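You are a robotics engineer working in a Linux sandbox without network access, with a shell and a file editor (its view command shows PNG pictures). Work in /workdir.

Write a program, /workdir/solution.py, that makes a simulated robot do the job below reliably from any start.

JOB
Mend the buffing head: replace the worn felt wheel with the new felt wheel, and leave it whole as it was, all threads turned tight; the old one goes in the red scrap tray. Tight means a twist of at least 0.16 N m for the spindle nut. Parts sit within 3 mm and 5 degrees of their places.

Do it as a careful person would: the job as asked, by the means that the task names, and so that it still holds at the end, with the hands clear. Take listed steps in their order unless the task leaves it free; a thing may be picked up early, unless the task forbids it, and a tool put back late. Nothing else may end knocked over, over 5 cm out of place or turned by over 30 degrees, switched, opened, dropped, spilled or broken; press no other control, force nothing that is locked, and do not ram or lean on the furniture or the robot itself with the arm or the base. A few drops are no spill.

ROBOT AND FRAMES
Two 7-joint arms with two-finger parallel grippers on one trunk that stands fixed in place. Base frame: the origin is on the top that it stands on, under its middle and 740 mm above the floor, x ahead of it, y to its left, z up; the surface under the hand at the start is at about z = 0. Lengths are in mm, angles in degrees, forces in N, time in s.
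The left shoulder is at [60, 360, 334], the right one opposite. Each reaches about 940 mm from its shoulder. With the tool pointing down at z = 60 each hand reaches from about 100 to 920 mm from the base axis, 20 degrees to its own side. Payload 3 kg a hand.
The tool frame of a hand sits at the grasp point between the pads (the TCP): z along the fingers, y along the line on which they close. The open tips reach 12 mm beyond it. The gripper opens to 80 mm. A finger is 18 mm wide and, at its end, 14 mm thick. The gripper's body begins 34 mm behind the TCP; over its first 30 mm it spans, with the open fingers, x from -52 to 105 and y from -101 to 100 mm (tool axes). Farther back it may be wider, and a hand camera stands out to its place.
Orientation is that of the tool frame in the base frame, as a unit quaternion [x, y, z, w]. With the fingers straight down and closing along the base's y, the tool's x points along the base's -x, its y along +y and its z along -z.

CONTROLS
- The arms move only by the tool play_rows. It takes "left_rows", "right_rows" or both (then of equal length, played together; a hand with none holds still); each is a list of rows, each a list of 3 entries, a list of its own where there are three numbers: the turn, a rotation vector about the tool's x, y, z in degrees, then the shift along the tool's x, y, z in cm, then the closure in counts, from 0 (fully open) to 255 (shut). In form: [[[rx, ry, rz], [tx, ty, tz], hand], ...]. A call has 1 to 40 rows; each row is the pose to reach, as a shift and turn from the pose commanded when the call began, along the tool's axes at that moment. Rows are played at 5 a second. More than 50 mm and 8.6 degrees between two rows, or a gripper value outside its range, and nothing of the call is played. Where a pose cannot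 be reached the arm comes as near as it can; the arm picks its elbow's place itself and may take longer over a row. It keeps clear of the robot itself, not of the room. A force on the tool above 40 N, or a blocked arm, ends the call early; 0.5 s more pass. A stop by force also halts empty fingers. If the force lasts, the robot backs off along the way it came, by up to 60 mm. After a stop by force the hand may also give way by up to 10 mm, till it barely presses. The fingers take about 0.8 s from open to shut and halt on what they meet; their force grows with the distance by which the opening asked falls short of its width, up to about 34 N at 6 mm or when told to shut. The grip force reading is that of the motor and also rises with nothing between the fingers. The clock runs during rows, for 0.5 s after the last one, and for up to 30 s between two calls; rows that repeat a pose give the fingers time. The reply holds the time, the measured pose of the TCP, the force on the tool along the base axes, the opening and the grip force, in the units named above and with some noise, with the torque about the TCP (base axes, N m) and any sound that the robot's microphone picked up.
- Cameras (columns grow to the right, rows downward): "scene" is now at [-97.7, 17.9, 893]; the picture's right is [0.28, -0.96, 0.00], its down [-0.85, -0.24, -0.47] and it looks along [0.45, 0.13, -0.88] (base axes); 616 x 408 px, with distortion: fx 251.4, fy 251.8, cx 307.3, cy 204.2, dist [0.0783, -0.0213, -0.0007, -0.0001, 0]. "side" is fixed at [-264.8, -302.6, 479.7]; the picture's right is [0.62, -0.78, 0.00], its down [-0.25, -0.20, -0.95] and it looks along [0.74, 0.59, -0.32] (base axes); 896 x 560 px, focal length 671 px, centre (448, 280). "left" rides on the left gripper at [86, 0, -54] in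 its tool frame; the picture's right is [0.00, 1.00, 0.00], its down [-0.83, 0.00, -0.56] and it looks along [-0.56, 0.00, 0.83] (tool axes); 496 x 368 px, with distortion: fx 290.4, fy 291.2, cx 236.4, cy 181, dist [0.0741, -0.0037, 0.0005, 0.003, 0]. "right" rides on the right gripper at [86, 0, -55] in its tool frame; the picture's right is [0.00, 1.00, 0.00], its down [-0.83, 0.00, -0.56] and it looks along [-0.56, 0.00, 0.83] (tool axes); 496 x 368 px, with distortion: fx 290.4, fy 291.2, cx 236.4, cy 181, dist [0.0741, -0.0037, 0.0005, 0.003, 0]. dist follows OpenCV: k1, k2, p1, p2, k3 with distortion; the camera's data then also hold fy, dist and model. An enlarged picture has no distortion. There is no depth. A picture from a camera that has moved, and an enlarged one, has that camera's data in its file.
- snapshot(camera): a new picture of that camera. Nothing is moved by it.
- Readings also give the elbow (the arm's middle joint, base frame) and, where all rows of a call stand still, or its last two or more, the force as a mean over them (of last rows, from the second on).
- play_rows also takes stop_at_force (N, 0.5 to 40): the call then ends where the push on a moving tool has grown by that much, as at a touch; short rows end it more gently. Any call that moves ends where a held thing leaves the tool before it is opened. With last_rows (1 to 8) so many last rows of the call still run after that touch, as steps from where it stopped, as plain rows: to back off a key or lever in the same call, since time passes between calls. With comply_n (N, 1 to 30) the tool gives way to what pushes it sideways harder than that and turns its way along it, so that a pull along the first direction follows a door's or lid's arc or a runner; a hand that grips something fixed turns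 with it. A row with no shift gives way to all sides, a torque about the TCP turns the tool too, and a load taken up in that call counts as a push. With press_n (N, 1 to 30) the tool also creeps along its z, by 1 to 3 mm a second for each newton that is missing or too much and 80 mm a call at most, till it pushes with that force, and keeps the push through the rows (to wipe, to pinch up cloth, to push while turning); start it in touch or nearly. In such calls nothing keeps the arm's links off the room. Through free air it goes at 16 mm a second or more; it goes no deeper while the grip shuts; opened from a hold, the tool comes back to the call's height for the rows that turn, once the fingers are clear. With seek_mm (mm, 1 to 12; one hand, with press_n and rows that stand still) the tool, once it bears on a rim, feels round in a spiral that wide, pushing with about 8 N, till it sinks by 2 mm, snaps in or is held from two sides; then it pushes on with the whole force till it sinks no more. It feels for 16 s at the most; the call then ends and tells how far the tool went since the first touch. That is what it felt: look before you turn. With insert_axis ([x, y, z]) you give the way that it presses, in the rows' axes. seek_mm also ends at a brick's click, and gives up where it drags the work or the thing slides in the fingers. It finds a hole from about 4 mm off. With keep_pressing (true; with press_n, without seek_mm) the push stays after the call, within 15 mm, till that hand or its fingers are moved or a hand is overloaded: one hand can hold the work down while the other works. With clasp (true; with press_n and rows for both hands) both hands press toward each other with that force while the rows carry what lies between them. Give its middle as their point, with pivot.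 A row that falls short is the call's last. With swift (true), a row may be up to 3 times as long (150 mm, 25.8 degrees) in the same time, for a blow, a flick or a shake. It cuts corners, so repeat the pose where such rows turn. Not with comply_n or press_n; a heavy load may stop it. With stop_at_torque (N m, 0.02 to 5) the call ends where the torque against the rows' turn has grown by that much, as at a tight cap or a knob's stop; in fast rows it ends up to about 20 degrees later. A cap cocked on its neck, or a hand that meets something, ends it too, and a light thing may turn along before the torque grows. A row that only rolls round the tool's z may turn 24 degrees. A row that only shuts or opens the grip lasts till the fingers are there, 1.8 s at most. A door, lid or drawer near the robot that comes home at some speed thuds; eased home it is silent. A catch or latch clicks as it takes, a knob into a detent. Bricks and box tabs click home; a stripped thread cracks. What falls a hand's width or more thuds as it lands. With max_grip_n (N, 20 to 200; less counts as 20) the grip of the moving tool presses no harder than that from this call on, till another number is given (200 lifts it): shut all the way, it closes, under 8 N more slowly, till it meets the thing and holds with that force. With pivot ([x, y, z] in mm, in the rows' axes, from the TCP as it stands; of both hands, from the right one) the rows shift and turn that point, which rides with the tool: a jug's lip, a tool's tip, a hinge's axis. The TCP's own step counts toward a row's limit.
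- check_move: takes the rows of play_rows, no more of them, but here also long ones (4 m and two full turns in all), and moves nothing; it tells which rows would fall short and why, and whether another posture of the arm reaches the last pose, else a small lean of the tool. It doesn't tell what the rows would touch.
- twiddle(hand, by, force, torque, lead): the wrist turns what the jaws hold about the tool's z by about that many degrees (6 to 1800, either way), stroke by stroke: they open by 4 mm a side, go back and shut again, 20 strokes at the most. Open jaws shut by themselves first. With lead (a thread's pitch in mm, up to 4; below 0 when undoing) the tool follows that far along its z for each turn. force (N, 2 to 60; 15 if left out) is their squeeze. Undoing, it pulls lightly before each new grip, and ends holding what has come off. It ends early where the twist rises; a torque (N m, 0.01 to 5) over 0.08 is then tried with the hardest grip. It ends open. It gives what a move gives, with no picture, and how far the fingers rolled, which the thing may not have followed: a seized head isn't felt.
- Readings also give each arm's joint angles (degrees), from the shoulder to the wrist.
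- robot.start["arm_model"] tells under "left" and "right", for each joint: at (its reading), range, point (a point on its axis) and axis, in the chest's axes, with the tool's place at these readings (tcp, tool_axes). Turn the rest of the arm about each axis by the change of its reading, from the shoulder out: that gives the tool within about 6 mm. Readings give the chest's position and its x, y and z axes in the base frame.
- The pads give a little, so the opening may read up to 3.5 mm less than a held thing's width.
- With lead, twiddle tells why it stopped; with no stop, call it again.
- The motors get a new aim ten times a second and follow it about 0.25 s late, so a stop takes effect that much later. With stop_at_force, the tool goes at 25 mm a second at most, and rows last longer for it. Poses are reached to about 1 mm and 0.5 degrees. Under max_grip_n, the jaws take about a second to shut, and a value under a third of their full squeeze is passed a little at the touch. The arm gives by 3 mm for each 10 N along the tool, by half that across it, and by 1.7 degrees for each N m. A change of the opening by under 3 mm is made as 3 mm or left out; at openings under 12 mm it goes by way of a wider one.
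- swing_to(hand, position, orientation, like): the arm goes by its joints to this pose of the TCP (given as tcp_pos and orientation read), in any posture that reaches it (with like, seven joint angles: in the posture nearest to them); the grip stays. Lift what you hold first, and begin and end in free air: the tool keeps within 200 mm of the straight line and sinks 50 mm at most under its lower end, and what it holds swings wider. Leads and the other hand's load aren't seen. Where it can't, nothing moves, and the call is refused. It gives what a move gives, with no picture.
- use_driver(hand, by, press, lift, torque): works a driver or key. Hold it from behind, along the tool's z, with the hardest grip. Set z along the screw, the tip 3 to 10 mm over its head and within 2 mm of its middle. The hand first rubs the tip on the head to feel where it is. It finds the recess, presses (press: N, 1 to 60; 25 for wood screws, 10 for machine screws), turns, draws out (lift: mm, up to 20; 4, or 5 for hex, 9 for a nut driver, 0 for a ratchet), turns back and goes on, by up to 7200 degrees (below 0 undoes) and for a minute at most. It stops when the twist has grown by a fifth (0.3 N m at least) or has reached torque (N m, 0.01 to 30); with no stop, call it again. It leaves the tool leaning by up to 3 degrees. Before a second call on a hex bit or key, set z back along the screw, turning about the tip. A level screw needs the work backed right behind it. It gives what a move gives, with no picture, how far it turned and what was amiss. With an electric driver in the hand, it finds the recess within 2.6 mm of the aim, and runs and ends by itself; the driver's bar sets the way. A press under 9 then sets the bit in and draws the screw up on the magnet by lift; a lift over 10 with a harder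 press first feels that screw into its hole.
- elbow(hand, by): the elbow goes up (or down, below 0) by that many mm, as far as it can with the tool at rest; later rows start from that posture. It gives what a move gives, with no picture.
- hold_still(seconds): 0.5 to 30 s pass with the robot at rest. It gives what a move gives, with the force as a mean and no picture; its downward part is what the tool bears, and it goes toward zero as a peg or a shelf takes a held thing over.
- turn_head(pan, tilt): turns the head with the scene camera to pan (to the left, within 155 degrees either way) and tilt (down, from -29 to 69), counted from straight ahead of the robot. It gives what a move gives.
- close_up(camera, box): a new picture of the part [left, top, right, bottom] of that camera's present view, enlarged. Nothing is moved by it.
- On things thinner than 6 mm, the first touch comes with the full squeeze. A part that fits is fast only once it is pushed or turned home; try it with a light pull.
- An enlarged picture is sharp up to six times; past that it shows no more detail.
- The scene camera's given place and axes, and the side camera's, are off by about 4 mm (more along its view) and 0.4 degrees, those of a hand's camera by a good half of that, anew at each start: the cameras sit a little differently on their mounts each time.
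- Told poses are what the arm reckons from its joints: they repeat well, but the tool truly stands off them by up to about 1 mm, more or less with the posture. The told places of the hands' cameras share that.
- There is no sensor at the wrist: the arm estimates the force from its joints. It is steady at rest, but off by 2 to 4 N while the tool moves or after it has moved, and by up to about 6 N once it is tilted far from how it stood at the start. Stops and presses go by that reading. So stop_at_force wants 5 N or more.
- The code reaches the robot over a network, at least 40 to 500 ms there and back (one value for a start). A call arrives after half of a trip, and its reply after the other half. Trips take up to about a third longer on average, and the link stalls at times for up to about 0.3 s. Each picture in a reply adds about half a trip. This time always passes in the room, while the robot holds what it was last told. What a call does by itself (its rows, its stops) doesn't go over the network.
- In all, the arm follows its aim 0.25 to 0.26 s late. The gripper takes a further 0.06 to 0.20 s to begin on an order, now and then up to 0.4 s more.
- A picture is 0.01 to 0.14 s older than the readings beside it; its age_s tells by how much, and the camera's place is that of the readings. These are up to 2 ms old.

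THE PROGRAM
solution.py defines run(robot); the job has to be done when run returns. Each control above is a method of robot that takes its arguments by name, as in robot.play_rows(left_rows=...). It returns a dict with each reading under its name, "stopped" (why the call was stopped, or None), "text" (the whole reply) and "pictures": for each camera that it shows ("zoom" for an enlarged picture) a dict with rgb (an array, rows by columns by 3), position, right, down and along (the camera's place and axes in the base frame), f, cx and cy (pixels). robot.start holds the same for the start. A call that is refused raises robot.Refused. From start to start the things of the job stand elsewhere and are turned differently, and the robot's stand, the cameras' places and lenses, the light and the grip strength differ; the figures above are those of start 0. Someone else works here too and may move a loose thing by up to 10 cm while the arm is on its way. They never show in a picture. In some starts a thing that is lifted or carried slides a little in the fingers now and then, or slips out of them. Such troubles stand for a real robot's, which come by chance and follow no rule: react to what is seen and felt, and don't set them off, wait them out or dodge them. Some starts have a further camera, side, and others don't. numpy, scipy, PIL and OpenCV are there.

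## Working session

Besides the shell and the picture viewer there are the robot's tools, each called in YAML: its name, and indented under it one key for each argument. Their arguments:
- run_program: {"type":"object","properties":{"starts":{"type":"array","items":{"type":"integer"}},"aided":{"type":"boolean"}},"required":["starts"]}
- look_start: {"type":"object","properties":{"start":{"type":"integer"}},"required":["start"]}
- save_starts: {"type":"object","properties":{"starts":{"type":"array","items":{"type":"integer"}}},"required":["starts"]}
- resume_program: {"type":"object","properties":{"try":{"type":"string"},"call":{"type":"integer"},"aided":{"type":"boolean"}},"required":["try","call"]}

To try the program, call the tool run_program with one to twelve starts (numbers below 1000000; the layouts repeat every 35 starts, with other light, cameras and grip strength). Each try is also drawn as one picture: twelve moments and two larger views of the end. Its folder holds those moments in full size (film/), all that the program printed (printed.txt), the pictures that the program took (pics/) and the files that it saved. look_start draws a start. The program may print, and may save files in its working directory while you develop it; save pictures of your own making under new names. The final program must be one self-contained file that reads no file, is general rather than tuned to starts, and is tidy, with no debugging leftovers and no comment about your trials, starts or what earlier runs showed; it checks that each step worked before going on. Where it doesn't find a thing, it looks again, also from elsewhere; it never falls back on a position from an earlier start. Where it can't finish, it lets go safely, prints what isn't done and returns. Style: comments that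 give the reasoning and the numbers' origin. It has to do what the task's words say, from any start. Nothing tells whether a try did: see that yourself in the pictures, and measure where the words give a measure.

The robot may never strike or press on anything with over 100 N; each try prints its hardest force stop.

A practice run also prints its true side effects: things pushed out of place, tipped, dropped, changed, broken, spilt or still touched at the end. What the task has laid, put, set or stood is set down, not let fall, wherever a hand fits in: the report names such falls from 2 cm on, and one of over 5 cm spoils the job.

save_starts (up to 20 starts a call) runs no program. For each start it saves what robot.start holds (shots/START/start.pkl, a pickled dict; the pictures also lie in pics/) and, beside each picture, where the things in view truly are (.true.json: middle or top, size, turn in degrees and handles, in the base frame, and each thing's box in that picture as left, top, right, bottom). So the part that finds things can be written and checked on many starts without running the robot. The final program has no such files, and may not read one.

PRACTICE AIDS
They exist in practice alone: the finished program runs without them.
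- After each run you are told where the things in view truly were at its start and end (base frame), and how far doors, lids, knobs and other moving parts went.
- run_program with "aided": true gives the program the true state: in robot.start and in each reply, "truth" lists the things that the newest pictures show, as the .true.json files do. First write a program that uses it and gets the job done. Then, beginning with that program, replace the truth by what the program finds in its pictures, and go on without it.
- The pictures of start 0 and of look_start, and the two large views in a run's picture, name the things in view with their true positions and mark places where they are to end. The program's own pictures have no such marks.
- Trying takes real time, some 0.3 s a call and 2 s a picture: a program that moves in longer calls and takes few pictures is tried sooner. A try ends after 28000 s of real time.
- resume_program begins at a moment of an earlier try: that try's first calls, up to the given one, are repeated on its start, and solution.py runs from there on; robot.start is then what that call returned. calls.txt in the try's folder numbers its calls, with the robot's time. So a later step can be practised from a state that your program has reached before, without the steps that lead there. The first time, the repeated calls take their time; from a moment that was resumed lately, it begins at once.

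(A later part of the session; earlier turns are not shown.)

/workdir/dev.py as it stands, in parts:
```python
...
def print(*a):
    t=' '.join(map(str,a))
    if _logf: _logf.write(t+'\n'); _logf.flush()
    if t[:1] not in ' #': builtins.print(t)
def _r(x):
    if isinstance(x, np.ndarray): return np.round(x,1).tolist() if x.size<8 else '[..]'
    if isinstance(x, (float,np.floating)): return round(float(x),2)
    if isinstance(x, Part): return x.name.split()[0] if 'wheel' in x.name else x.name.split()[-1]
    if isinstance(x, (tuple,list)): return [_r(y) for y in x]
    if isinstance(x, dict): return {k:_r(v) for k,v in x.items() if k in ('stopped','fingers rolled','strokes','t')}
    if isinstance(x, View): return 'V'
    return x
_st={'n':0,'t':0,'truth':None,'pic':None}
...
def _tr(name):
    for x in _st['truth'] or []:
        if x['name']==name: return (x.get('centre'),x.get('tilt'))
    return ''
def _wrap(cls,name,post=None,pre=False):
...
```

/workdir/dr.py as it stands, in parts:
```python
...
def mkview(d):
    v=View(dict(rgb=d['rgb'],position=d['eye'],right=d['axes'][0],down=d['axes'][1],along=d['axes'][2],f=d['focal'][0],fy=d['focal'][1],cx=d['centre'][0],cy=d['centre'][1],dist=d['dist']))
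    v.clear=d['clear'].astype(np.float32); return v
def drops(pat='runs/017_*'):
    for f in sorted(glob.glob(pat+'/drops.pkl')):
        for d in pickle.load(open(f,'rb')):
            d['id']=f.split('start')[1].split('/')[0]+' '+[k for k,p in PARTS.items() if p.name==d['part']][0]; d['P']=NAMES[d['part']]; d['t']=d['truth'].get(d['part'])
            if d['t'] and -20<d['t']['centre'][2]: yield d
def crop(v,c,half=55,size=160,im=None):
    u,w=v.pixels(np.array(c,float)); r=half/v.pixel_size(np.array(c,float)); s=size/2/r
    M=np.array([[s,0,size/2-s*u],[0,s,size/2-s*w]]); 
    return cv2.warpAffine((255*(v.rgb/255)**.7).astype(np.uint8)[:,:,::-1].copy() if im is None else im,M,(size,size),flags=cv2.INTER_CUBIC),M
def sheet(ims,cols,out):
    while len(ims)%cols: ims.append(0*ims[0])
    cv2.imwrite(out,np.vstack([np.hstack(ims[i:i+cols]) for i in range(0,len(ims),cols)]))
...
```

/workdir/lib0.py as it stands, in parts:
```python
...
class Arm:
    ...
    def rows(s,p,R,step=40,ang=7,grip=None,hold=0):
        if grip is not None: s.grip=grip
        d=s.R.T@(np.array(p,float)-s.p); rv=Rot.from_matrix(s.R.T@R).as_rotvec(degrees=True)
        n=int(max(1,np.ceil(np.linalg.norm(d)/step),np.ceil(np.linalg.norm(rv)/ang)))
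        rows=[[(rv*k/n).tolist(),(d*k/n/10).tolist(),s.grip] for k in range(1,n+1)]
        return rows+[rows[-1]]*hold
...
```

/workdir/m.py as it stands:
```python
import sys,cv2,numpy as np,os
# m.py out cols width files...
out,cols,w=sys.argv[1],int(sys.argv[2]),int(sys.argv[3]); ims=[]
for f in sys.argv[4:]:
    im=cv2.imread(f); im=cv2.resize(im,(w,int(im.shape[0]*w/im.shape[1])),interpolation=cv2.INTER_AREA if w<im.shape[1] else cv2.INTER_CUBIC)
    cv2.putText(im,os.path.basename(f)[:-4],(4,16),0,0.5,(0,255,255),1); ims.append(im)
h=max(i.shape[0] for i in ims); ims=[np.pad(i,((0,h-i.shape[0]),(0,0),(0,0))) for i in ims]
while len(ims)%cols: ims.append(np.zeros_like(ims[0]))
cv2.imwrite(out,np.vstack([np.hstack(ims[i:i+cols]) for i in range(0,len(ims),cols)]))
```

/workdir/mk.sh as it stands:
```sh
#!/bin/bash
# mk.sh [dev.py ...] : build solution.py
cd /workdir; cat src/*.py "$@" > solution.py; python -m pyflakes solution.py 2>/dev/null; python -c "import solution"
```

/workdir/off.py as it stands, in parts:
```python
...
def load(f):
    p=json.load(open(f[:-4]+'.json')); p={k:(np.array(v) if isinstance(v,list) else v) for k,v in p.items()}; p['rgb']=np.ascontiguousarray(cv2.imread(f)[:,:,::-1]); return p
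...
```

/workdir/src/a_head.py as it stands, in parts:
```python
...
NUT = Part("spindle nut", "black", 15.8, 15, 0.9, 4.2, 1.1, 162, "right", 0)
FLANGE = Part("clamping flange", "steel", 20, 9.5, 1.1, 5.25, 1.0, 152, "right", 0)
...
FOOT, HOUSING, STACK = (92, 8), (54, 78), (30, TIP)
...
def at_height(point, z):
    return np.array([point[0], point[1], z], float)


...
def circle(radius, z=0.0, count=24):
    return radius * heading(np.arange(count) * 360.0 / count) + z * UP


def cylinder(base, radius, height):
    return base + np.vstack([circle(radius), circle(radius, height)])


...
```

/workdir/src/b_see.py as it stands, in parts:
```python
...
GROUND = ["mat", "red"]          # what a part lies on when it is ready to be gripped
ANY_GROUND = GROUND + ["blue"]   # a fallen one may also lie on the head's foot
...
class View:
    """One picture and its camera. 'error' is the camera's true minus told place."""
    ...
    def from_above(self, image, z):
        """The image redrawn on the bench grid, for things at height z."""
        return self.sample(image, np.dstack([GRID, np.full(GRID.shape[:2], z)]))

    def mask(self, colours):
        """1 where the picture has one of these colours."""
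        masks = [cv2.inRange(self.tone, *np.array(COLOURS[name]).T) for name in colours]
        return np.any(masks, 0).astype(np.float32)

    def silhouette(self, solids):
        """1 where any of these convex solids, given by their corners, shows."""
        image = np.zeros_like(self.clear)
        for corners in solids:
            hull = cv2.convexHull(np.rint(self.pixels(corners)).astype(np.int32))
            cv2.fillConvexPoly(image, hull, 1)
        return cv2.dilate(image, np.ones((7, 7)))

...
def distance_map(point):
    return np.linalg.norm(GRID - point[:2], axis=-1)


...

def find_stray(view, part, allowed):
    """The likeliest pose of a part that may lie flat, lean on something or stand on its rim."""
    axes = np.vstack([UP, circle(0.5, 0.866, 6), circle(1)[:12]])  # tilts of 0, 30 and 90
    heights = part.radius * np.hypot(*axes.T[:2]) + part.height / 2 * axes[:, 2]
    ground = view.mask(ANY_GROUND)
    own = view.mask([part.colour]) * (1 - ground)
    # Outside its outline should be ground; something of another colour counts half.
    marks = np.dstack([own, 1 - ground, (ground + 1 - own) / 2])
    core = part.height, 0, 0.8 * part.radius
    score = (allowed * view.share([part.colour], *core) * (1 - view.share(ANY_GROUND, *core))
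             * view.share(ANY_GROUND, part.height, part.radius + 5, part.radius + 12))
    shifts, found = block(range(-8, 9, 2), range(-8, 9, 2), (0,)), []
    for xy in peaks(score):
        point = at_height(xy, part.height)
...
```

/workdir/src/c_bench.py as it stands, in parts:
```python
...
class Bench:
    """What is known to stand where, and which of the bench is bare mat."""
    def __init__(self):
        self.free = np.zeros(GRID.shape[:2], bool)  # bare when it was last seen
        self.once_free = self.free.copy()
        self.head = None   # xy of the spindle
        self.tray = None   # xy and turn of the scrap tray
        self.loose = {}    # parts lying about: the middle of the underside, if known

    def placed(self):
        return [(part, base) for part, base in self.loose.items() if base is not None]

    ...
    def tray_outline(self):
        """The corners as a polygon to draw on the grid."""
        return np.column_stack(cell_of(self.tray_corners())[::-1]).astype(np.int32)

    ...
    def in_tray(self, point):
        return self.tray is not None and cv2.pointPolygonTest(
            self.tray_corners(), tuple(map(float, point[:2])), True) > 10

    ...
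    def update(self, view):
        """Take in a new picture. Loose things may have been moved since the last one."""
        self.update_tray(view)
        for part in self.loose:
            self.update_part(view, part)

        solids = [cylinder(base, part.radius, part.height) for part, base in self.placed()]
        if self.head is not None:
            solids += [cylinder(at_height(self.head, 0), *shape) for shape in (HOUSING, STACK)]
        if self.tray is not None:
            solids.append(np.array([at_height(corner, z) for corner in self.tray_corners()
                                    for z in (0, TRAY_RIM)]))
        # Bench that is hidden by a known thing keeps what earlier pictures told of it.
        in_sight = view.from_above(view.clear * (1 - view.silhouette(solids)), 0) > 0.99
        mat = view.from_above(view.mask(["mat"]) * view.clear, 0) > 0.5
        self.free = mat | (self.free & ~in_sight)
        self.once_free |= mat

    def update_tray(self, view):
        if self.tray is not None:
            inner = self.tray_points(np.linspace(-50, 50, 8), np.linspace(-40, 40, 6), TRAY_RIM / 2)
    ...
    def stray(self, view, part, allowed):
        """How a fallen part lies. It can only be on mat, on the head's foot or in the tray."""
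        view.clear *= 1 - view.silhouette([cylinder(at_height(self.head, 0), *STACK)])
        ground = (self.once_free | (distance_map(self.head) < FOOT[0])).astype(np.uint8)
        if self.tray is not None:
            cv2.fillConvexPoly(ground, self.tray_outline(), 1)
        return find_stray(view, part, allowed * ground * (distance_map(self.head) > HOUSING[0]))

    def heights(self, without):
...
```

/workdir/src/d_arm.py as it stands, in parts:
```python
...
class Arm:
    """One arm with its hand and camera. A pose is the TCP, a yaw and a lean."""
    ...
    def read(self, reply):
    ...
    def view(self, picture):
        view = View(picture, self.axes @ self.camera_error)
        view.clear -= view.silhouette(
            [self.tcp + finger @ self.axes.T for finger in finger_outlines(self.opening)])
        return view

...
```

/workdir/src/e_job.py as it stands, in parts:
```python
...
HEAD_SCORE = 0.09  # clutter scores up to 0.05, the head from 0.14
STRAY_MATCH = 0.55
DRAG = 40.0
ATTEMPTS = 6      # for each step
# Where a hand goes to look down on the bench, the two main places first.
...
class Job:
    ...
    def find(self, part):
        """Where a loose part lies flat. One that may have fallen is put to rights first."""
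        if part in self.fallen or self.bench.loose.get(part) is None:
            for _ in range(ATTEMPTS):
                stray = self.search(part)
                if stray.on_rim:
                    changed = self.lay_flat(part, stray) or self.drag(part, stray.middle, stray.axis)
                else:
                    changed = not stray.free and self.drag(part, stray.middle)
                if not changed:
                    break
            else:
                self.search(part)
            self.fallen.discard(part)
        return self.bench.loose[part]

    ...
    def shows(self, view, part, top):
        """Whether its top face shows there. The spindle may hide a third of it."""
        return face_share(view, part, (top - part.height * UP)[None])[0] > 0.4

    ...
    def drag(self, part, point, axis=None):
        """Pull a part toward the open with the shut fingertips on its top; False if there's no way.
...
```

```bash
cd /workdir && sed -n 330,620p src/e_job.py; cat dev.py; cat sm.sh; cat drop1.py
```

```text
    def set_down(self, part, base, lean):
        """Lower the held part till it touches, and only then let go."""
        arm, yaw = self.arm, self.arm.yaw
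        tcp = grip_point(base, yaw, lean)
        arm.move(tcp + 45 * UP, yaw, lean, step=30)
        arm.move(tcp - 5 * UP, step=5, guard=6)
        if arm.tcp[2] > tcp[2] + 17:  # more than a slide or a tilt in the jaws can explain
            raise Retry("something is in the way under it")
        arm.release(part)
        self.bench.loose[part] = base
        self.rise()
        self.look()

    def park(self, part, lean, next_side, next_lean):
        """Set the held part on free bench, where the next grip can take it up again."""
        arm = self.arm
        for _ in range(ATTEMPTS):
            spots = np.insert(GRID[::12, ::12].reshape(-1, 2), 2, 0, axis=1)
            space = self.bench.room()(spots[:, None]) - part.radius
            # Away from the other parts, which need room for a leaning hand, yet a short carry.
            apart = np.min([np.linalg.norm(spots - base, axis=1) for _, base in self.bench.placed()]
                           + [np.full(len(spots), 130)], 0)
            worth = 0.5 * apart + 0.5 * np.minimum(space, 45) - 0.08 * np.linalg.norm(
                spots[:, :2] - self.bench.head, axis=1)
            order = [i for i in np.argsort(-worth)
                     if space[i] > 18 and not self.bench.in_tray(spots[i])][:150]
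            spots, worth = spots[order], worth[order]
            if order and (next_side != arm.side or abs(next_lean - lean) > 5):
                worth += 2 * self.rate(next_side, next_lean, part.opening, spots, None)[1].max(1)
            plan = order and self.choose(arm.side, lean, part.opening, spots, None, worth)
            if not plan:
                break
            spot, yaw = plan
            self.travel(at_height(spot, TRAVEL), yaw, lean)
            self.look()
            room = self.bench.room()
            hand = hand_points(grip_point(spot, yaw, lean)[None], [yaw], lean, 2 * part.radius + 14)
            if room(spot[None]) > part.radius + 8 and room(hand)[0] > 4:
                return self.set_down(part, spot, lean)
        raise Stuck("there is no free place to put it")

    def tray_spots(self):
        """Places for a wheel on the tray's floor, and their worth: the middle is best."""
        spots = self.bench.tray_points(np.linspace(-20, 20, 5), (-10, 0, 10), TRAY_FLOOR)
        return spots, -0.15 * np.linalg.norm(spots - spots.mean(0), axis=1)

    def scrap(self):
        """Set the held wheel into the tray. False if this hand can't reach in, or the tray is gone."""
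        arm = self.arm
        lean = min(arm.lean, TRAY_LEAN)
        for _ in range(ATTEMPTS):
            if self.bench.tray is None:
                return False
            spots, worth = self.tray_spots()
            plan = self.choose(arm.side, lean, WORN.opening, spots + 3 * UP, None, worth)
            if not plan:
                return False
            spot, yaw = at_height(plan[0], TRAY_FLOOR), plan[1]
            # Stop 90 short, so that the wheel doesn't hide the tray from the camera.
            before = self.bench.tray[0]
            self.travel(at_height(spot + 90 * heading(yaw) * (lean > 10), TRAVEL), yaw, lean)
            self.look()
            if self.bench.tray is not None and np.linalg.norm(self.bench.tray[0] - before) < 5:
                self.travel(at_height(spot, TRAVEL), yaw, lean)
                self.set_down(WORN, spot, lean)
                return True
        raise Stuck("the tray doesn't stay put")

    # ---- at the spindle

    def over_spindle(self, part):
        side = part.side
        self.use(side)
        if side not in self.axis:
            lowest = WORN if part.lean else MOP
            plan = self.choose(side, part.lean, lowest.opening, at_height(self.bench.head, lowest.seat)[None], STACK)
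            if not plan:
                raise Stuck(f"the {side} hand has no room at the spindle")
            self.spindle_yaw[side] = plan[1]
        yaw = self.spindle_yaw[side]
        tcp = grip_point(at_height(self.axis.get(side, self.bench.head), 0), yaw, part.lean)
        self.travel(at_height(tcp, TRAVEL), yaw, part.lean)

    def seen_on_spindle(self, part):
        """The middle of the part's underside if it is uppermost on the spindle, else None."""
        self.over_spindle(part)
        self.arm.set_jaws(part.opening)
        view = self.arm.snapshot()
        if part.side not in self.axis:
            home = at_height(self.bench.head, part.seat + part.height)
            top, _, _ = fit_rings(view, part, home, X_AND_Y, [5, 5] if self.axis else [10, 10])
            if not self.shows(view, part, top):
                raise Retry("it isn't to be seen on the spindle")
            self.axis[part.side] = self.bench.head = top[:2]
        else:
            midway = at_height(self.axis[part.side], (part.seat + TIP) / 2 + part.height)
            top, _, _ = fit_rings(view, part, midway, [UP], [(TIP - part.seat) / 2 + 2])
        return top - part.height * UP if self.shows(view, part, top) else None

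    def reach_round(self, part, base):
        """Bring the open jaws down round a part on the spindle."""
        arm, yaw = self.arm, self.spindle_yaw[part.side]
        if base[2] < part.seat + part.slack:  # heights seen from above are rough; its seat is exact
            base = at_height(base, max(part.seat, base[2] if part is NUT else 0))
        tcp = grip_point(base, yaw, part.lean)
        for above in (20, 0):
            if not arm.move(tcp + above * UP, yaw, part.lean, step=5, guard=10):
                raise Retry("the fingers met something on the way down")

    def slide(self, z, slack):
        """Run the held part along the spindle to this TCP height; True if it got within 'slack'.

        Where it binds, the chamfers push it toward the axis: ease off and follow that push.
        """
        arm = self.arm
        goal = at_height(arm.tcp, z)
        sense, unloaded = np.sign(z - arm.tcp[2]), arm.force
        for guard in (8, 9, 11, 13, 16):
            if arm.move(goal + sense * UP, step=5, guard=guard) or sense * (z - arm.tcp[2]) < slack:
                return True
            push = at_height(arm.force - unloaded, 0)
            goal = at_height(arm.tcp + push / max(np.linalg.norm(push), 3), z)
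            arm.move(at_height(goal, arm.tcp[2] - 2 * sense), step=5)
        return False

    def unscrew(self, base):
        """Undo the nut till it is in the jaws. One call makes 2.5 of the 6 turns."""
        arm = self.arm
        for _ in range(ATTEMPTS):
            self.reach_round(NUT, base)
            arm.twiddle(by=-1800, lead=-PITCH)
            if arm.holds(NUT):
                arm.load = NUT
                return
            base = self.seen_on_spindle(NUT)
            if base is None:
                raise Retry("it is no longer on the spindle")
        raise Stuck("it doesn't come off")

    def tighten(self):
        """Run the nut down till the twist stops it on its seat.

        0.27 N m leaves room over the 0.16 asked for the reading's noise of 0.07.
        """
        arm, stopped = self.arm, False
        for _ in range(ATTEMPTS):
            reply = arm.twiddle(by=1800, lead=PITCH, torque=0.27)
            arm.load = None
            stopped = "twist" in (reply["stopped"] or "")
            base = self.seen_on_spindle(NUT)
            if base is None:
                raise Retry("it is no longer on the spindle")
            if stopped and base[2] < NUT.seat + 1:
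                return
            self.reach_round(NUT, base)
        raise Stuck("it doesn't run down to its seat")

    # ---- the steps. Each starts with empty hands and looks for itself where its part is.

    def take_off(self, part):
        if self.bench.loose.get(part) is None:
            base = self.seen_on_spindle(part)
            if base is not None:
                self.bench.loose.pop(part, None)
                if part is NUT:
                    self.unscrew(base)
                else:
                    self.reach_round(part, base)
                    self.arm.grip(part)
                if not self.slide(TRAVEL - 10, 3):
                    self.arm.release(part)
                    raise Retry("it sticks on the spindle")
                if part is not WORN:
                    self.park(part, part.lean, part.side, part.lean)
                elif not self.scrap():
                    self.park(part, self.arm.lean, "right", 0)
        self.find(part)

    def put_in_tray(self, part):
        """A tray close to the left shoulder may be in reach of the right hand only."""
        self.find_tray()
        if not self.bench.in_tray(self.find(part)):
            self.find_tray()
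            spots, worth = self.tray_spots()
            grips = [("left", TRAY_LEAN), ("right", 0), ("right", TRAY_LEAN)]
            grip = next((grip for grip in grips
                         if self.choose(*grip, part.opening, spots + 3 * UP, part, worth)), None)
            if grip is None:
                raise Stuck("no hand reaches into the tray")
            self.fetch(part, *grip)
            if not (self.scrap() and self.bench.in_tray(self.find(part))):
                raise Retry("it isn't seen in the tray")

    def check_tray(self, part):
        """Things may have been moved meanwhile, so only a fresh look counts."""
        self.bench.loose[part] = None
        self.put_in_tray(part)

    def put_on(self, part):
        base = None if self.bench.loose.get(part) is not None else self.seen_on_spindle(part)
        if base is None:
            self.fetch(part, part.side, part.lean)
            self.thread(part)
        else:
            self.bench.loose.pop(part, None)
            self.reach_round(part, base)
            self.arm.grip(part)
            if part is not NUT:
                self.slide(self.arm.tcp[2] - base[2] + part.seat - 1, part.slack)
        if part is NUT:
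            return self.tighten()
        self.arm.release(part)
        base = self.seen_on_spindle(part)
        if base is None or base[2] > part.seat + part.slack:
            raise Retry("it isn't seen on its seat")

    def thread(self, part):
        """Bring the held part over the spindle, as it truly sits in the jaws, and down."""
        arm, axis = self.arm, self.axis[part.side]
        # The nut only sinks as far as the thread's first turn, 7 under the tip.
        seat = TIP - 7 if part is NUT else part.seat
        for _ in range(2):
            self.over_spindle(part)
            yaw = self.spindle_yaw[part.side]
            top, pitch = self.pose_in_jaws(part)
            if abs(pitch) > 5:
                raise Retry("it has tipped in the jaws")
            lean = arm.lean - pitch * (abs(pitch) > 1.5)  # less than that is the fit's own error
            level = attitude(yaw, lean) @ arm.axes.T
            held = level @ (top - arm.tcp) - part.height * UP  # from the TCP to its underside
            for above in (9, 3):  # the joints have 0.7 of play, which stays put once they run one way
                arm.move(at_height(axis, TIP + above) - held, yaw, lean, step=5)
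            if self.slide(seat - held[2] - 1, part.slack):
                return
            arm.move(at_height(arm.tcp, TRAVEL), step=5, guard=20)
        raise Retry("it doesn't go down the spindle")

    def step(self, action, part):
        for _ in range(ATTEMPTS):
            try:
                return action(part)
            except Retry as trouble:
                print(f"{part.name}: {trouble}; trying again")
                self.free_hand(part)
        raise Stuck("too many attempts failed")

    def free_hand(self, part):
        """After a mishap: set down what is still held, and get the hand up and clear."""
        arm = self.arm
        self.fallen.add(part)
        for _ in range(ATTEMPTS):
            if arm.load and arm.holds(arm.load):
                with contextlib.suppress(Retry):
                    self.rise()
                    return self.park(part, arm.lean, part.side, part.lean)
        if arm.load and arm.holds(arm.load):
            raise Stuck("it can't be set down")
        arm.set_jaws(part.opening)
        self.rise()
        self.bench.loose.setdefault(part)
        self.look()

    def withdraw(self):
        """Leave both hands empty and clear. A part that is still held is lowered till it rests."""
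        arm = self.arm
        try:
            if arm.load:
                part = arm.load
                arm.move(grip_point(at_height(arm.tcp, -5), arm.yaw, arm.lean), step=5, guard=6)
                arm.release(part)
            self.stand_aside(arm)
        except (Retry, self.robot.Refused) as trouble:
            print(f"The {arm.side} hand isn't clear: {trouble}")


def run(robot):
    job = Job(robot)
    steps = [("find", job.survey, NEW),
             *[("take off", job.take_off, part) for part in (NUT, FLANGE, MOP, COLLAR, WORN)],
             ("scrap", job.put_in_tray, WORN),
             *[("fit", job.put_on, part) for part in (NEW, COLLAR, MOP, FLANGE, NUT)],
             ("check on", job.check_tray, WORN)]
    try:
        while steps:
            job.step(*steps[0][1:])
            steps.pop(0)
        print("The new wheel is on, the nut is tight and the worn wheel lies in the tray.")
    except (Stuck, robot.Refused) as trouble:
        print(f"Stopped at the {steps[0][2].name}: {trouble}.")
        print("Not done: " + "; ".join(f"{verb} the {part.name}" for verb, _, part in steps) + ".")
    job.withdraw()


# ===== development logging (not part of the final program) =====
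import functools, time as _t, builtins
_logf=open('log.txt','w') if __name__!='solution' or not __import__('os').path.exists('/workdir/mk.sh') or __import__('os').getcwd()!='/workdir' else None
def print(*a):
    t=' '.join(map(str,a))
    if _logf: _logf.write(t+'\n'); _logf.flush()
    if t[:1] not in ' #': builtins.print(t)
def _r(x):
    if isinstance(x, np.ndarray): return np.round(x,1).tolist() if x.size<8 else '[..]'
    if isinstance(x, (float,np.floating)): return round(float(x),2)
    if isinstance(x, Part): return x.name.split()[0] if 'wheel' in x.name else x.name.split()[-1]
    if isinstance(x, (tuple,list)): return [_r(y) for y in x]
    if isinstance(x, dict): return {k:_r(v) for k,v in x.items() if k in ('stopped','fingers rolled','strokes','t')}
    if isinstance(x, View): return 'V'
    return x
_st={'n':0,'t':0,'truth':None,'pic':None}
class _Robot:
    def __init__(s,r): s._r=r; s.start=r.start; s.Refused=r.Refused
    def __getattr__(s,k):
        f=getattr(s._r,k)
        def g(**kw):
            rep=f(**kw); _st['n']+=1; _st['t']=rep.get('t',_st['t'])
            if rep.get('pictures'):
                _st['truth']=rep.get('truth'); _st['pic']=_st['n']
            if rep.get('stopped'): print('      #%d STOP %s'%(_st['n'],rep['stopped'][:150]))
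            for l in rep['text'].split('\n'):
                if l!='every row is in reach' and any(w in l for w in('sound','heard','reach','short')) and not l.startswith('stopped'): print('      #%d TEXT %s'%(_st['n'],l[:200]))
            return rep
        return g
def _tr(name):
    for x in _st['truth'] or []:
        if x['name']==name: return (x.get('centre'),x.get('tilt'))
    return ''
def _wrap(cls,name,post=None,pre=False):
    f=getattr(cls,name)
    @functools.wraps(f)
    def g(s,*a,**k):
        if pre: print('#%d t=%.0f %s %s'%(_st['n'],_st['t'],name,_r(a)))
        r=f(s,*a,**k)
        if post: print('   #%d %s'%(_st['n'],post(s,r,a,k)))
        return r
    setattr(cls,name,g)
_wrap(Arm,'move',lambda s,r,a,k:'  %s move %s -> err %s yaw %.1f lean %.1f F %s w %.1f %s %s'%(s.side[0],_r(a[0]),_r(s.tcp-a[0]),s.yaw,s.lean,_r(s.force),s.opening,'' if r else 'SHORT',np.round(s.angles).astype(int).tolist() if 'step' not in k else ''))
_wrap(Job,'choose',lambda s,r,a,k:'choose %s -> %s'%(_r(a[:3]),_r(r)))
_wrap(Arm,'grip',lambda s,r,a,k:'grip w %.1f F %s tcp %s'%(s.opening,_r(s.force),_r(s.tcp)))
_wrap(Arm,'twiddle',lambda s,r,a,k:'twiddle %s %s tcp %s w %.1f J %s'%(k,_r(r),_r(s.tcp),s.opening,np.round(s.angles).astype(int).tolist()))
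_wrap(Job,'look',lambda s,r,a,k:'look: tray %s %s'%(_r(s.bench.tray),{_r(p):_r(b) for p,b in s.bench.loose.items()}))
for _n in('take_off','put_on','put_in_tray','park','pick','scrap','thread','tighten','unscrew','free_hand','look_from','slide'): _wrap(Job,_n,pre=True)
_fit=fit_rings
def fit_rings(view,part,top,shifts,*a):
    r=_fit(view,part,top,shifts,*a)
    print('   #%d FIT %s dof%d from %s -> %s pitch %.1f contrast %.2f shows %s | truth %s'%(_st['n'],_r(part),len(shifts),_r(top),_r(r[0]),r[1],r[2],Job.shows(None,view,part,r[0]),_tr(part.name)))
    return r
_run=run
def run(robot):
    _run(_Robot(robot))
    print('END t=%.0f calls=%d'%(_st['t'],_st['n']))
#!/bin/bash
# summary of runs
for d in "$@"; do echo "== $d"; grep -E 'FIT.*dof[23]|again|heard|Stopped|None$|TEXT|END|Error|slide|STOP' $d/log.txt | grep -v 'row 1$' | awk '/slide/{sl=1} /FIT|again|END/{sl=0} {if($0~/STOP/){if(sl&&$0~/changed by/)printf "[stop]"; } else if($0!~/slide/) print}' | cut -c1-170; done

# ===== experiment: drop each part in mid-carry, then picture where it lies =====
import pickle
def run(robot):
    robot=_Robot(robot); job=Job(robot); rng=np.random.default_rng(int(abs(robot.start['pictures']['scene']['position'][0])*1000))
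    data=[]; truth={}
    def note():
        for x in _st['truth'] or []: truth[x['name']]=x
    def drop(part,*a):
        arm=job.arm
        ang=rng.uniform(-170,-60) if arm.side=='right' else rng.uniform(60,190)
        goal=at_height(job.bench.head,215)+rng.uniform(150,190)*heading(ang)
        arm.move(at_height(arm.tcp,215))
        n=5; k=rng.integers(0,3)
        rows=[arm.row(arm.tcp+(goal-arm.tcp)*(i+1)/n,arm.axes) for i in range(n)]
        arm.closure=0; arm.load=None
        for r in rows[k:]: r[2]=0
        arm.play(rows); robot.hold_still(seconds=2)
        truth.pop(part.name,None)
        views=[]
        def shot(v):
            note(); views.append(dict(rgb=v.rgb.astype(np.uint8),eye=v.eye,axes=v.axes,focal=v.focal,centre=v.centre,dist=v.dist,clear=v.clear>0.5))
        shot(job.look())
        for lk in (("left",(400,330)),("right",(330,-40))):
            if part.name not in truth or lk[0]==arm.side: shot(job.look_from(*lk))
        t=truth.get(part.name)
        print('DROP',part.name,k,t and (t['centre'],t['tilt'],t['yaw']))
        if t and t['centre'][2]>-20:
            c=np.array(t['centre'])
            for dy in (-50,50):
                try:
                    job.travel(at_height(c+[10,dy,0],225),0,35); shot(job.look())
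                except Retry as e: print('retry',e)
        data.append(dict(part=part.name,truth=dict(truth),views=views,head=job.bench.head,tray=job.bench.tray,loose={p.name:b for p,b in job.bench.loose.items()}))
        pickle.dump(data,open('drops.pkl','wb'))
        return True
    job.park=drop; job.scrap=lambda: drop(WORN); job.find=lambda p: None
    job.survey(NEW)
    for part in (NUT,FLANGE,MOP,COLLAR,WORN):
        try: job.take_off(part)
        except Retry as e:
            print('retry',e); job.arm.set_jaws(80); job.rise()
            try: job.take_off(part)
            except Retry as e: print('retry',e); return
```

```bash
cd /workdir && cat t11.py dr.py; ls runs | tail -30; cat last.sh off.py
```

```text
from dr import *
from multiprocessing import Pool
cv2.setNumThreads(1)
def one(run):
    out=[]; b=Bench()
    for d in drops(run):
        t=d['t']; c=np.array(t['centre']); P=d['P']; b.head=np.array(d['head']); b.tray=d['tray']
        if not b.once_free.any():
            for f in sorted(glob.glob(run+'/pics/0[01][0-9]_*.png'))[:7]:
                if 'side' not in f: b.once_free|=View(load(f)).from_above(View(load(f)).mask(['mat']),0)>.5
        if c[2]>90: continue
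        o=[]
        for vd in d['views']:
            v=mkview(vd); s=b.stray(v,P,True); e=np.linalg.norm(s.middle[:2]-c[:2]); f=b.stray(v,P,distance_map(c)>P.radius+25)
            o.append('%.2f e%3.0f t%2.0f%s x%.2f'%(s.match,min(e,999),np.degrees(np.arccos(s.axis[2])),'F' if s.free else '-',f.match))
        out.append('%-10s t%3d z%2d '%(d['id'],min(t['tilt'],180-t['tilt']),max(0,t['foot_top_z'][0]))+' | '.join(o))
    return '\n'.join(out)
print('\n'.join(Pool(2).map(one,sorted(glob.glob('runs/017_*')))))
from off import *
NAMES={p.name:p for p in PARTS.values()}
def mkview(d):
    v=View(dict(rgb=d['rgb'],position=d['eye'],right=d['axes'][0],down=d['axes'][1],along=d['axes'][2],f=d['focal'][0],fy=d['focal'][1],cx=d['centre'][0],cy=d['centre'][1],dist=d['dist']))
    v.clear=d['clear'].astype(np.float32); return v
def drops(pat='runs/017_*'):
    for f in sorted(glob.glob(pat+'/drops.pkl')):
        for d in pickle.load(open(f,'rb')):
            d['id']=f.split('start')[1].split('/')[0]+' '+[k for k,p in PARTS.items() if p.name==d['part']][0]; d['P']=NAMES[d['part']]; d['t']=d['truth'].get(d['part'])
            if d['t'] and -20<d['t']['centre'][2]: yield d
def crop(v,c,half=55,size=160,im=None):
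    u,w=v.pixels(np.array(c,float)); r=half/v.pixel_size(np.array(c,float)); s=size/2/r
    M=np.array([[s,0,size/2-s*u],[0,s,size/2-s*w]]); 
    return cv2.warpAffine((255*(v.rgb/255)**.7).astype(np.uint8)[:,:,::-1].copy() if im is None else im,M,(size,size),flags=cv2.INTER_CUBIC),M
def sheet(ims,cols,out):
    while len(ims)%cols: ims.append(0*ims[0])
    cv2.imwrite(out,np.vstack([np.hstack(ims[i:i+cols]) for i in range(0,len(ims),cols)]))
if __name__=='__main__':
    ims=[]
    for d in drops():
        if d['t']['tilt']==0 and d['t']['foot_top_z'][0]<1 and d['P'] not in (NUT,FLANGE): continue
        im,_=crop(mkview(d['views'][-1]),d['t']['centre'],size=180); cv2.putText(im,'%s %s'%(d['id'],d['t']['tilt']),(2,12),0,.45,(0,255,255),1); ims.append(im)
    sheet(ims,9,'v/a.png')
014_start28
015_start1
015_start17
015_start28
015_start3
016_start161
016_start17
016_start197
016_start240
016_start247
016_start284
016_start320
016_start356
016_start392
016_start428
016_start464
016_start500
017_start536
017_start572
017_start608
017_start644
017_start680
017_start716
017_start753
017_start789
017_start825
017_start864
017_start900
017_start936
018_start6
#!/bin/bash
# last.sh cols width : montage of the newest run's pictures
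D=$(ls -d runs/* | tail -1); echo $D
python3 m.py v/a.png $1 $2 $(ls $D/pics/*.png | grep -v /000_ | tail -${3:-99})
cut -c1-600 $D/printed.txt
# offline helpers: rebuild views from a run's pictures
import json,glob,os,sys,pickle,re
exec(''.join(open(f).read() for f in sorted(glob.glob('/workdir/src/*.py'))))
def load(f):
    p=json.load(open(f[:-4]+'.json')); p={k:(np.array(v) if isinstance(v,list) else v) for k,v in p.items()}; p['rgb']=np.ascontiguousarray(cv2.imread(f)[:,:,::-1]); return p
PARTS={'nut':NUT,'flange':FLANGE,'mop':MOP,'collar':COLLAR,'worn':WORN,'new':NEW}
def cam_axes(p): return np.array([p['right'],p['down'],p['along']]).T
class Off:
    def __init__(s,run,start):
        s.d=run; st=pickle.load(open(f'/workdir/shots/{start}/start.pkl','rb')); s.arms={}
        class R: pass
        r=R(); r.start=st
        for side in('left','right'):
            a=Arm(r,side); p=st['pictures'][side]
            a.rel=cam_axes(p).T@a.axes; a.off=a.axes.T@(p['position']-a.tcp); s.arms[side]=a
    def view(s,name,side,opening):
        p=load(f'{s.d}/pics/{name}.png'); a=s.arms[side]
        a.axes=cam_axes(p)@a.rel; a.tcp=p['position']-a.axes@a.off; a.opening=opening
        a.lean=np.degrees(np.arctan2(a.axes[2,0],-a.axes[2,2])); a.yaw=np.degrees(np.arctan2(-a.axes[0,1],a.axes[1,1]))
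        return a,a.view(p)
def draw(view,curves,scale=2,gamma=.6):
    im=cv2.resize((255*(view.rgb/255)**gamma).astype(np.uint8)[:,:,::-1],None,fx=scale,fy=scale,interpolation=cv2.INTER_CUBIC)
    for P,c in curves:
        for u,v in (view.pixels(P)+.5)*scale-.5: cv2.circle(im,(int(u*16),int(v*16)),24,c,-1,cv2.LINE_AA,4)
    return im
def rings(view,part,top,pitch=0,axis=UP):
    return top+Rotation.from_rotvec(pitch*axis,degrees=True).apply(visible_edges(part,view.eye-top)[0])
```

```bash
cd /workdir && cat > t13.py <<'EOF'
from dr import *
from multiprocessing import Pool
cv2.setNumThreads(1)
def one(run):
    out=[]; b=Bench()
    for d in drops(run):
        t=d['t']; c=np.array(t['centre']); P=d['P']; b.head=np.array(d['head']); b.tray=d['tray']
        if not b.once_free.any():
            for f in sorted(glob.glob(run+'/pics/0[01][0-9]_*.png'))[:7]:
                if 'side' not in f: b.once_free|=View(load(f)).from_above(View(load(f)).mask(['mat']),0)>.5
        if c[2]>90 or P not in (NUT,FLANGE): continue
        for vd in d['views']:
            v=mkview(vd); f=b.stray(v,P,distance_map(c)>P.radius+25)
            if f.match>0.45:
                im,_=crop(v,f.middle,size=150); cv2.putText(im,'%s %.2f t%d'%(d['id'],f.match,np.degrees(np.arccos(f.axis[2]))),(2,12),0,.42,(0,255,255),1); cv2.circle(im,(75,75),2,(0,0,255),-1); out.append(im)
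    return out
ims=sum(Pool(2).map(one,sorted(glob.glob('runs/017_*'))),[])
sheet(ims,9,'v/a.png'); print(len(ims))
EOF
time python t13.py
```

```text
54
real	0m19.240s
user	0m33.862s
sys	0m3.239s
```

View /workdir/v/a.png

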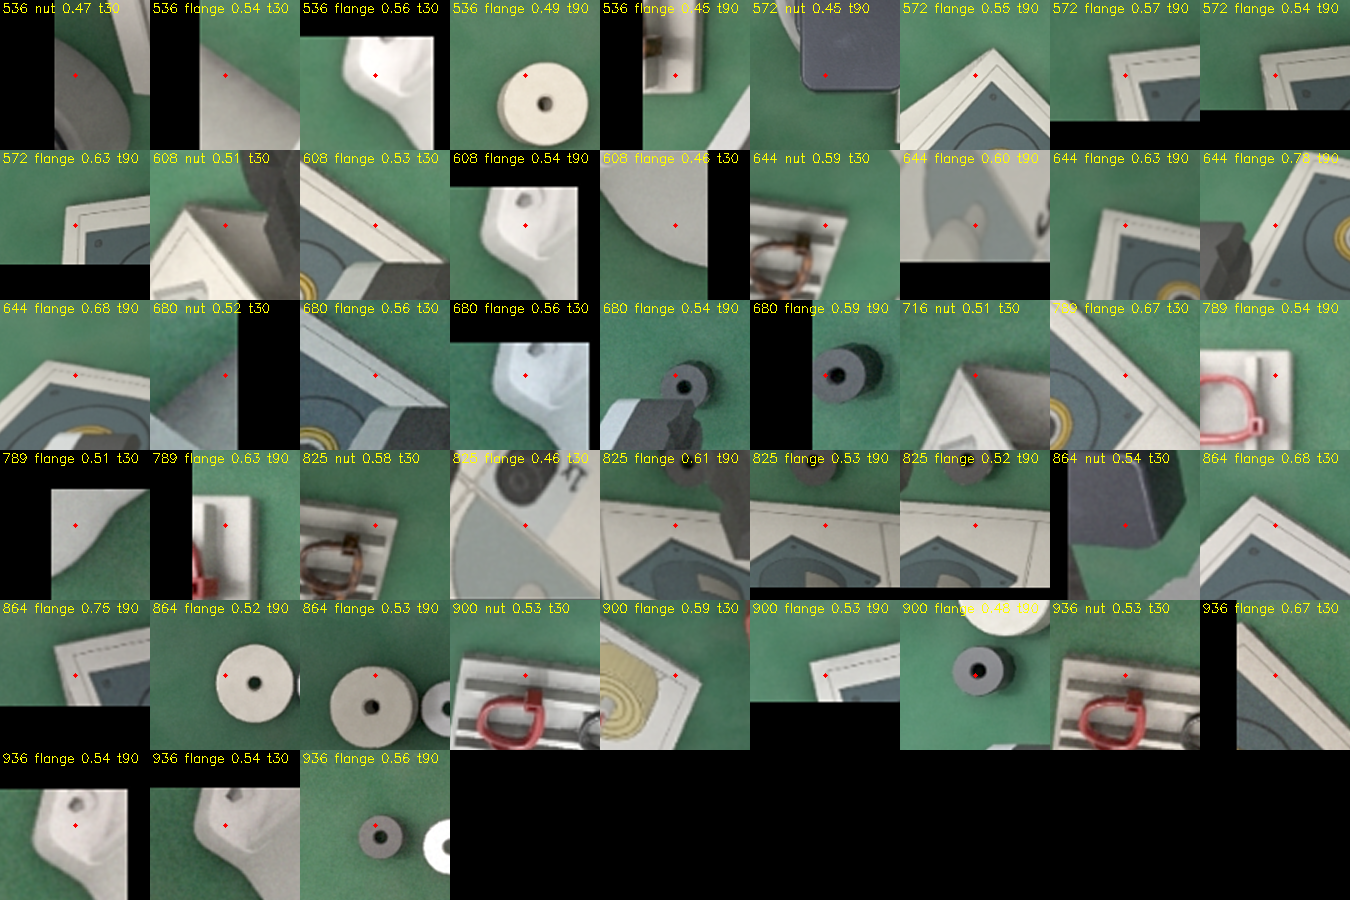

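```bash
cd /workdir && python - <<'EOF'
import re
p='src/b_see.py'; s=open(p).read()
s=s.replace('''def find_stray(view, part, allowed):
    """The likeliest pose of a part that may lie flat, lean on something or stand on its rim."""''','''def find_stray(view, part, allowed, head):
    """The likeliest pose of a part that may lie flat, lean on something or stand on its rim."""''')
s=s.replace('''    ground = view.mask(ANY_GROUND)
    own =''','''    # The leaflet is printed in the head's blue, so that is ground only where the head shows.
    at_head = view.silhouette([cylinder(at_height(head, 0), *shape) for shape in (FOOT, HOUSING)])
    ground = np.maximum(view.mask(GROUND), view.mask(["blue"]) * at_head)
    own =''')
open(p,'w').write(s)
p='src/c_bench.py'; s=open(p).read()
s=s.replace('''        """How a fallen part lies. It can only be on mat, on the head's foot or in the tray."""
        view.clear *= 1 - view.silhouette([cylinder(at_height(self.head, 0), *STACK)])
        ground = (self.once_free | (distance_map(self.head) < FOOT[0])).astype(np.uint8)
        if self.tray is not None:
            cv2.fillConvexPoly(ground, self.tray_outline(), 1)
        return find_stray(view, part, allowed * ground * (distance_map(self.head) > HOUSING[0]))
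''','''        """How a fallen part lies. It can only be on mat, on the head's foot or in the tray."""
        view.clear *= 1 - view.silhouette([cylinder(at_height(self.head, 0), *STACK)])
        ground = (self.once_free | (distance_map(self.head) < FOOT[0])).astype(np.uint8)
        if self.tray is not None:
            cv2.fillConvexPoly(ground, self.tray_outline(), 1)
        return find_stray(view, part, allowed * ground * (distance_map(self.head) > HOUSING[0]), self.head)
''')
s=s.replace('''        self.once_free |= mat
''','''        self.once_free |= mat
        for part, base in self.placed():
            self.once_free |= distance_map(base) < part.radius + 10
''')
s=s.replace('''        self.once_free = self.free.copy()
''','''        self.once_free = self.free.copy()           # bare at any time, or under a loose part
''')
open(p,'w').write(s)
EOF
time python t11.py
```

```text
536 nut    t  0 z 8 0.93 e  3 t30- x0.47 | 0.92 e  2 t90- x0.23 | 1.01 e  3 t 0- x0.22 | 0.90 e  1 t30- x0.26
536 flange t  0 z 0 1.01 e  2 t 0F x0.54 | 1.02 e  1 t 0F x0.57 | 1.01 e  1 t 0F x0.49 | 1.02 e  1 t 0F x0.45
536 mop    t  0 z 0 0.85 e  2 t 0- x0.02 | 0.89 e  4 t30- x0.02 | 0.93 e  2 t30- x0.02 | 0.93 e  1 t30- x0.02
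536 collar t  0 z 0 1.01 e  1 t 0F x0.07 | 0.86 e  0 t30F x0.42 | 1.01 e  0 t 0F x0.03 | 0.86 e  0 t 0F x0.05
536 worn   t 90 z 0 0.82 e  2 t90- x0.03 | 0.83 e  2 t90- x0.02 | 0.86 e  1 t90- x0.03 | 0.82 e  3 t90- x0.10
572 nut    t  0 z 0 0.87 e  0 t30F x0.42 | 0.93 e  2 t90F x0.32 | 1.00 e  2 t 0F x0.51 | 1.01 e  2 t 0F x0.50
572 flange t  0 z 0 1.02 e  1 t 0F x0.50 | 1.02 e  2 t 0F x0.55 | 1.02 e  2 t 0F x0.50 | 1.01 e  2 t 0F x0.56
572 mop    t  0 z20 0.39 e 19 t90- x0.02 | 0.42 e 19 t90- x0.02 | 0.38 e 20 t90- x0.02 | 0.35 e 21 t90- x0.02
572 collar t  0 z 0 0.95 e  3 t 0- x0.07 | 0.96 e  1 t30- x0.19 | 1.01 e  1 t 0F x0.07 | 0.98 e  2 t 0- x0.12
572 worn   t 21 z 0 0.73 e  1 t30- x0.19 | 0.84 e  1 t30- x0.02 | 0.85 e  2 t30- x0.21 | 0.84 e  1 t30- x0.20
608 nut    t 17 z 0 0.57 e  4 t90- x0.51 | 0.89 e  1 t30- x0.31 | 0.94 e  1 t 0- x0.02 | 0.83 e  3 t 0- x0.03
608 flange t 15 z 0 0.98 e  6 t 0- x0.53 | 1.01 e  3 t 0- x0.55 | 1.01 e  1 t 0- x0.47 | 0.98 e  1 t30- x0.42
608 mop    t 90 z 0 0.02 e524 t 0- x0.02 | 0.93 e  2 t90- x0.02 | 0.98 e  1 t90F x0.02 | 0.93 e  1 t90- x0.02
608 collar t  0 z 0 0.99 e  2 t 0- x0.02 | 0.85 e  0 t 0F x0.27 | 1.00 e  2 t 0F x0.02 | 0.92 e  1 t 0F x0.02
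644 nut    t  0 z 0 0.69 e  0 t 0- x0.59 | 0.90 e  3 t30F x0.24 | 0.93 e  2 t 0F x0.10 | 0.93 e  1 t 0F x0.13
644 flange t  0 z 0 0.99 e  2 t 0F x0.47 | 0.97 e  1 t 0- x0.59 | 0.97 e  2 t 0- x0.58 | 0.97 e  2 t 0- x0.61
644 mop    t  0 z 0 1.00 e  8 t30F x0.02 | 1.00 e  5 t30F x0.02 | 1.00 e  3 t30F x0.02 | 1.00 e  3 t30F x0.02
644 collar t 90 z 0 1.00 e  1 t90F x0.02 | 0.99 e  1 t90F x0.19 | 0.98 e  2 t90F x0.13 | 0.99 e  1 t90F x0.17
644 worn   t  9 z 0 1.00 e  2 t 0- x0.03 | 0.95 e  2 t 0- x0.02 | 0.96 e  2 t 0- x0.14 | 0.99 e  1 t 0- x0.04
680 nut    t  0 z 0 0.82 e  3 t30F x0.52 | 0.99 e  2 t 0F x0.26 | 1.01 e  2 t 0F x0.27 | 1.02 e  2 t 0F x0.19
680 flange t 21 z 6 0.52 e204 t30- x0.55 | 0.69 e  2 t30- x0.56 | 0.72 e  1 t30- x0.54 | 0.77 e  4 t 0- x0.59
680 mop    t  0 z 0 0.99 e  3 t 0F x0.02 | 1.00 e  3 t 0F x0.02 | 1.00 e  4 t30F x0.02 | 1.00 e  2 t 0F x0.02
680 collar t  0 z 0 1.00 e  1 t30F x0.02 | 0.96 e  2 t30F x0.12 | 1.02 e  0 t 0F x0.02 | 1.01 e  1 t 0F x0.06
680 worn   t  0 z 0 0.96 e  2 t 0F x0.02 | 0.87 e  2 t 0F x0.02 | 1.01 e  1 t 0F x0.02 | 0.97 e  2 t 0F x0.07
716 nut    t  0 z 0 0.58 e  3 t90- x0.51 | 0.97 e  2 t90F x0.29 | 1.00 e  1 t 0F x0.26 | 1.02 e  1 t 0F x0.31

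789 nut    t  0 z 8 0.86 e  2 t90- x0.42 | 0.90 e  3 t90- x0.29 | 0.90 e  4 t 0- x0.32 | 0.91 e  2 t 0- x0.21
789 flange t  0 z 0 0.70 e 11 t90- x0.54 | 0.99 e  1 t30F x0.54 | 1.00 e  0 t 0F x0.51 | 1.01 e  1 t 0F x0.63
789 mop    t  0 z 0 0.95 e  7 t30- x0.02 | 0.97 e  5 t30F x0.02 | 0.94 e  3 t30- x0.02 | 0.94 e  3 t30- x0.02
789 collar t 90 z 0 0.77 e  1 t30- x0.27 | 0.88 e  2 t90- x0.36 | 0.94 e  2 t90F x0.16 | 0.89 e  2 t90- x0.14
789 worn   t  0 z 0 0.95 e  1 t 0F x0.03 | 0.88 e  3 t 0F x0.25 | 0.96 e  2 t 0F x0.08 | 1.01 e  0 t 0F x0.08
825 nut    t  0 z 0 1.02 e  2 t 0F x0.58 | 0.70 e  3 t90- x0.31 | 1.01 e  1 t 0F x0.21 | 1.01 e  1 t 0F x0.02
825 flange t 15 z 0 0.99 e  3 t30- x0.33 | 1.01 e  3 t 0- x0.55 | 1.01 e  1 t 0- x0.43 | 1.00 e  2 t 0- x0.42
825 mop    t 25 z 0 0.89 e  2 t30- x0.02 | 0.83 e  2 t30- x0.02 | 0.87 e  2 t30- x0.02 | 0.87 e  3 t30- x0.02
864 nut    t  0 z 0 0.98 e  1 t 0F x0.58 | 0.93 e  1 t30F x0.24 | 1.01 e  1 t 0F x0.27
864 flange t  0 z 0 0.86 e  1 t 0- x0.56 | 0.85 e  1 t 0- x0.66 | 0.93 e  3 t30- x0.52 | 0.96 e  1 t 0- x0.53
864 mop    t  9 z 0 0.93 e  6 t30- x0.02 | 0.92 e  4 t30- x0.02 | 0.89 e  3 t30- x0.02 | 0.89 e  3 t30- x0.02
864 collar t  0 z 8 0.89 e  3 t30- x0.02 | 0.57 e  5 t90- x0.35 | 0.97 e  2 t30- x0.02 | 0.87 e  2 t30- x0.19
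864 worn   t 30 z 0 0.86 e  1 t30- x0.02 | 0.77 e  2 t30- x0.02 | 0.84 e  1 t30- x0.02 | 0.86 e  1 t30- x0.04
900 nut    t  0 z 0 0.72 e  2 t30- x0.53 | 0.98 e  4 t 0F x0.31 | 0.99 e  2 t 0F x0.17 | 0.97 e  3 t 0F x0.22
900 flange t  0 z 0 1.01 e  1 t 0F x0.59 | 1.02 e  3 t 0F x0.49 | 1.02 e  3 t 0F x0.51 | 1.01 e  3 t 0F x0.43
900 mop    t  0 z 0 1.00 e  2 t 0F x0.02 | 1.00 e  7 t30F x0.02 | 0.99 e  3 t30F x0.02 | 0.99 e  2 t30F x0.02
900 collar t 90 z 0 0.78 e  1 t90- x0.03 | 0.74 e  3 t90- x0.12
900 worn   t 33 z 0 0.89 e  2 t30F x0.02 | 0.88 e  1 t30F x0.02 | 0.94 e  2 t30F x0.02 | 0.88 e  1 t30F x0.02
936 nut    t  0 z 0 0.99 e  1 t 0F x0.53 | 0.98 e  2 t 0F x0.25 | 1.00 e  0 t 0F x0.25 | 1.02 e  2 t 0F x0.29
936 flange t  0 z 0 1.01 e  1 t 0F x0.55 | 1.02 e  2 t 0F x0.55 | 1.01 e  1 t 0F x0.54 | 0.99 e  2 t30F x0.56
936 mop    t 17 z 6 0.69 e  3 t30- x0.02 | 0.76 e  2 t30- x0.02 | 0.76 e  0 t30- x0.02 | 0.73 e  0 t30- x0.02
936 collar t  0 z 0 1.00 e  2 t30F x0.02 | 0.82 e  2 t90- x0.34 | 1.01 e  3 t 0F x0.03 | 0.80 e  2 t 0F x0.36
936 worn   t 10 z 0 0.95 e  4 t 0- x0.08 | 0.93 e  0 t 0- x0.02 | 0.94 e  3 t 0- x0.02 | 0.94 e  3 t 0- x0.07
real	1m10.479s
user	2m2.812s
sys	0m9.385s
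```

```bash
cd /workdir && python - <<'EOF'
p='src/e_job.py'; s=open(p).read()
s=s.replace('''STRAY_MATCH = 0.55
DRAG = 40.0
''','''STRAY_MATCH = 0.68  # corners of clutter match a fallen part by up to two thirds
DRAG = 40.0       # one pull: enough to get a part off the head's foot, or a finger in behind it
''')
s=s.replace('''                    changed = not stray.free and self.drag(part, stray.middle)
''','''                    settled = stray.free or self.bench.in_tray(stray.middle)
                    changed = not settled and self.drag(part, stray.middle)
''')
open(p,'w').write(s)
p='dev.py'; s=open(p).read()
s=s.replace("'free_hand','look_from','slide')","'free_hand','look_from','slide','search','lay_flat','drag','grab','fetch','set_down')")
s=s.replace("_fit=fit_rings","""_wrap(Bench,'stray',lambda s,r,a,k:'STRAY %s %.2f at %s axis %s free %s | truth %s'%(_r(a[1]),r.match,_r(r.middle),_r(r.axis),r.free,_tr(a[1].name)))
_fit=fit_rings""")
open(p,'w').write(s)
EOF
cat > hook1.py <<'EOF'

# ===== experiment: let go in mid-carry now and then, to practise the recovery =====
_play=Arm.play; _drops={'n':0,'rng':None,'job':None}
_init=Job.__init__
def _i(s,robot):
    _init(s,robot); _drops['job']=s; _drops['rng']=np.random.default_rng(int(abs(robot.start['pictures']['scene']['position'][0])*1000))
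Job.__init__=_i
def _p(s,rows,**k):
    job,rng=_drops['job'],_drops['rng']
    if s.load and not k and s.tcp[2]>195 and _drops['n']<3:
        P=np.array([s.tcp+s.axes@np.array(r[1])*10 for r in rows]); d=np.linalg.norm(P[:,:2]-job.bench.head,axis=1)
        ok=[i for i in range(len(rows)-1) if 55<d[i]<135 and P[i,2]>195]
        if ok and np.linalg.norm(P[-1,:2]-P[0,:2])>60 and rng.random()<0.33:
            i=rng.choice(ok); rows=[list(r) for r in rows[:i+3]]
            for r in rows[i:]: r[2]=0
            _drops['n']+=1; print('FORCED DROP',s.load.name,'at',_r(P[i]),'call',_st['n'])
    return _play(s,rows,**k)
Arm.play=_p
EOF
./mk.sh dev.py hook1.py
```

```text
(no output)
```

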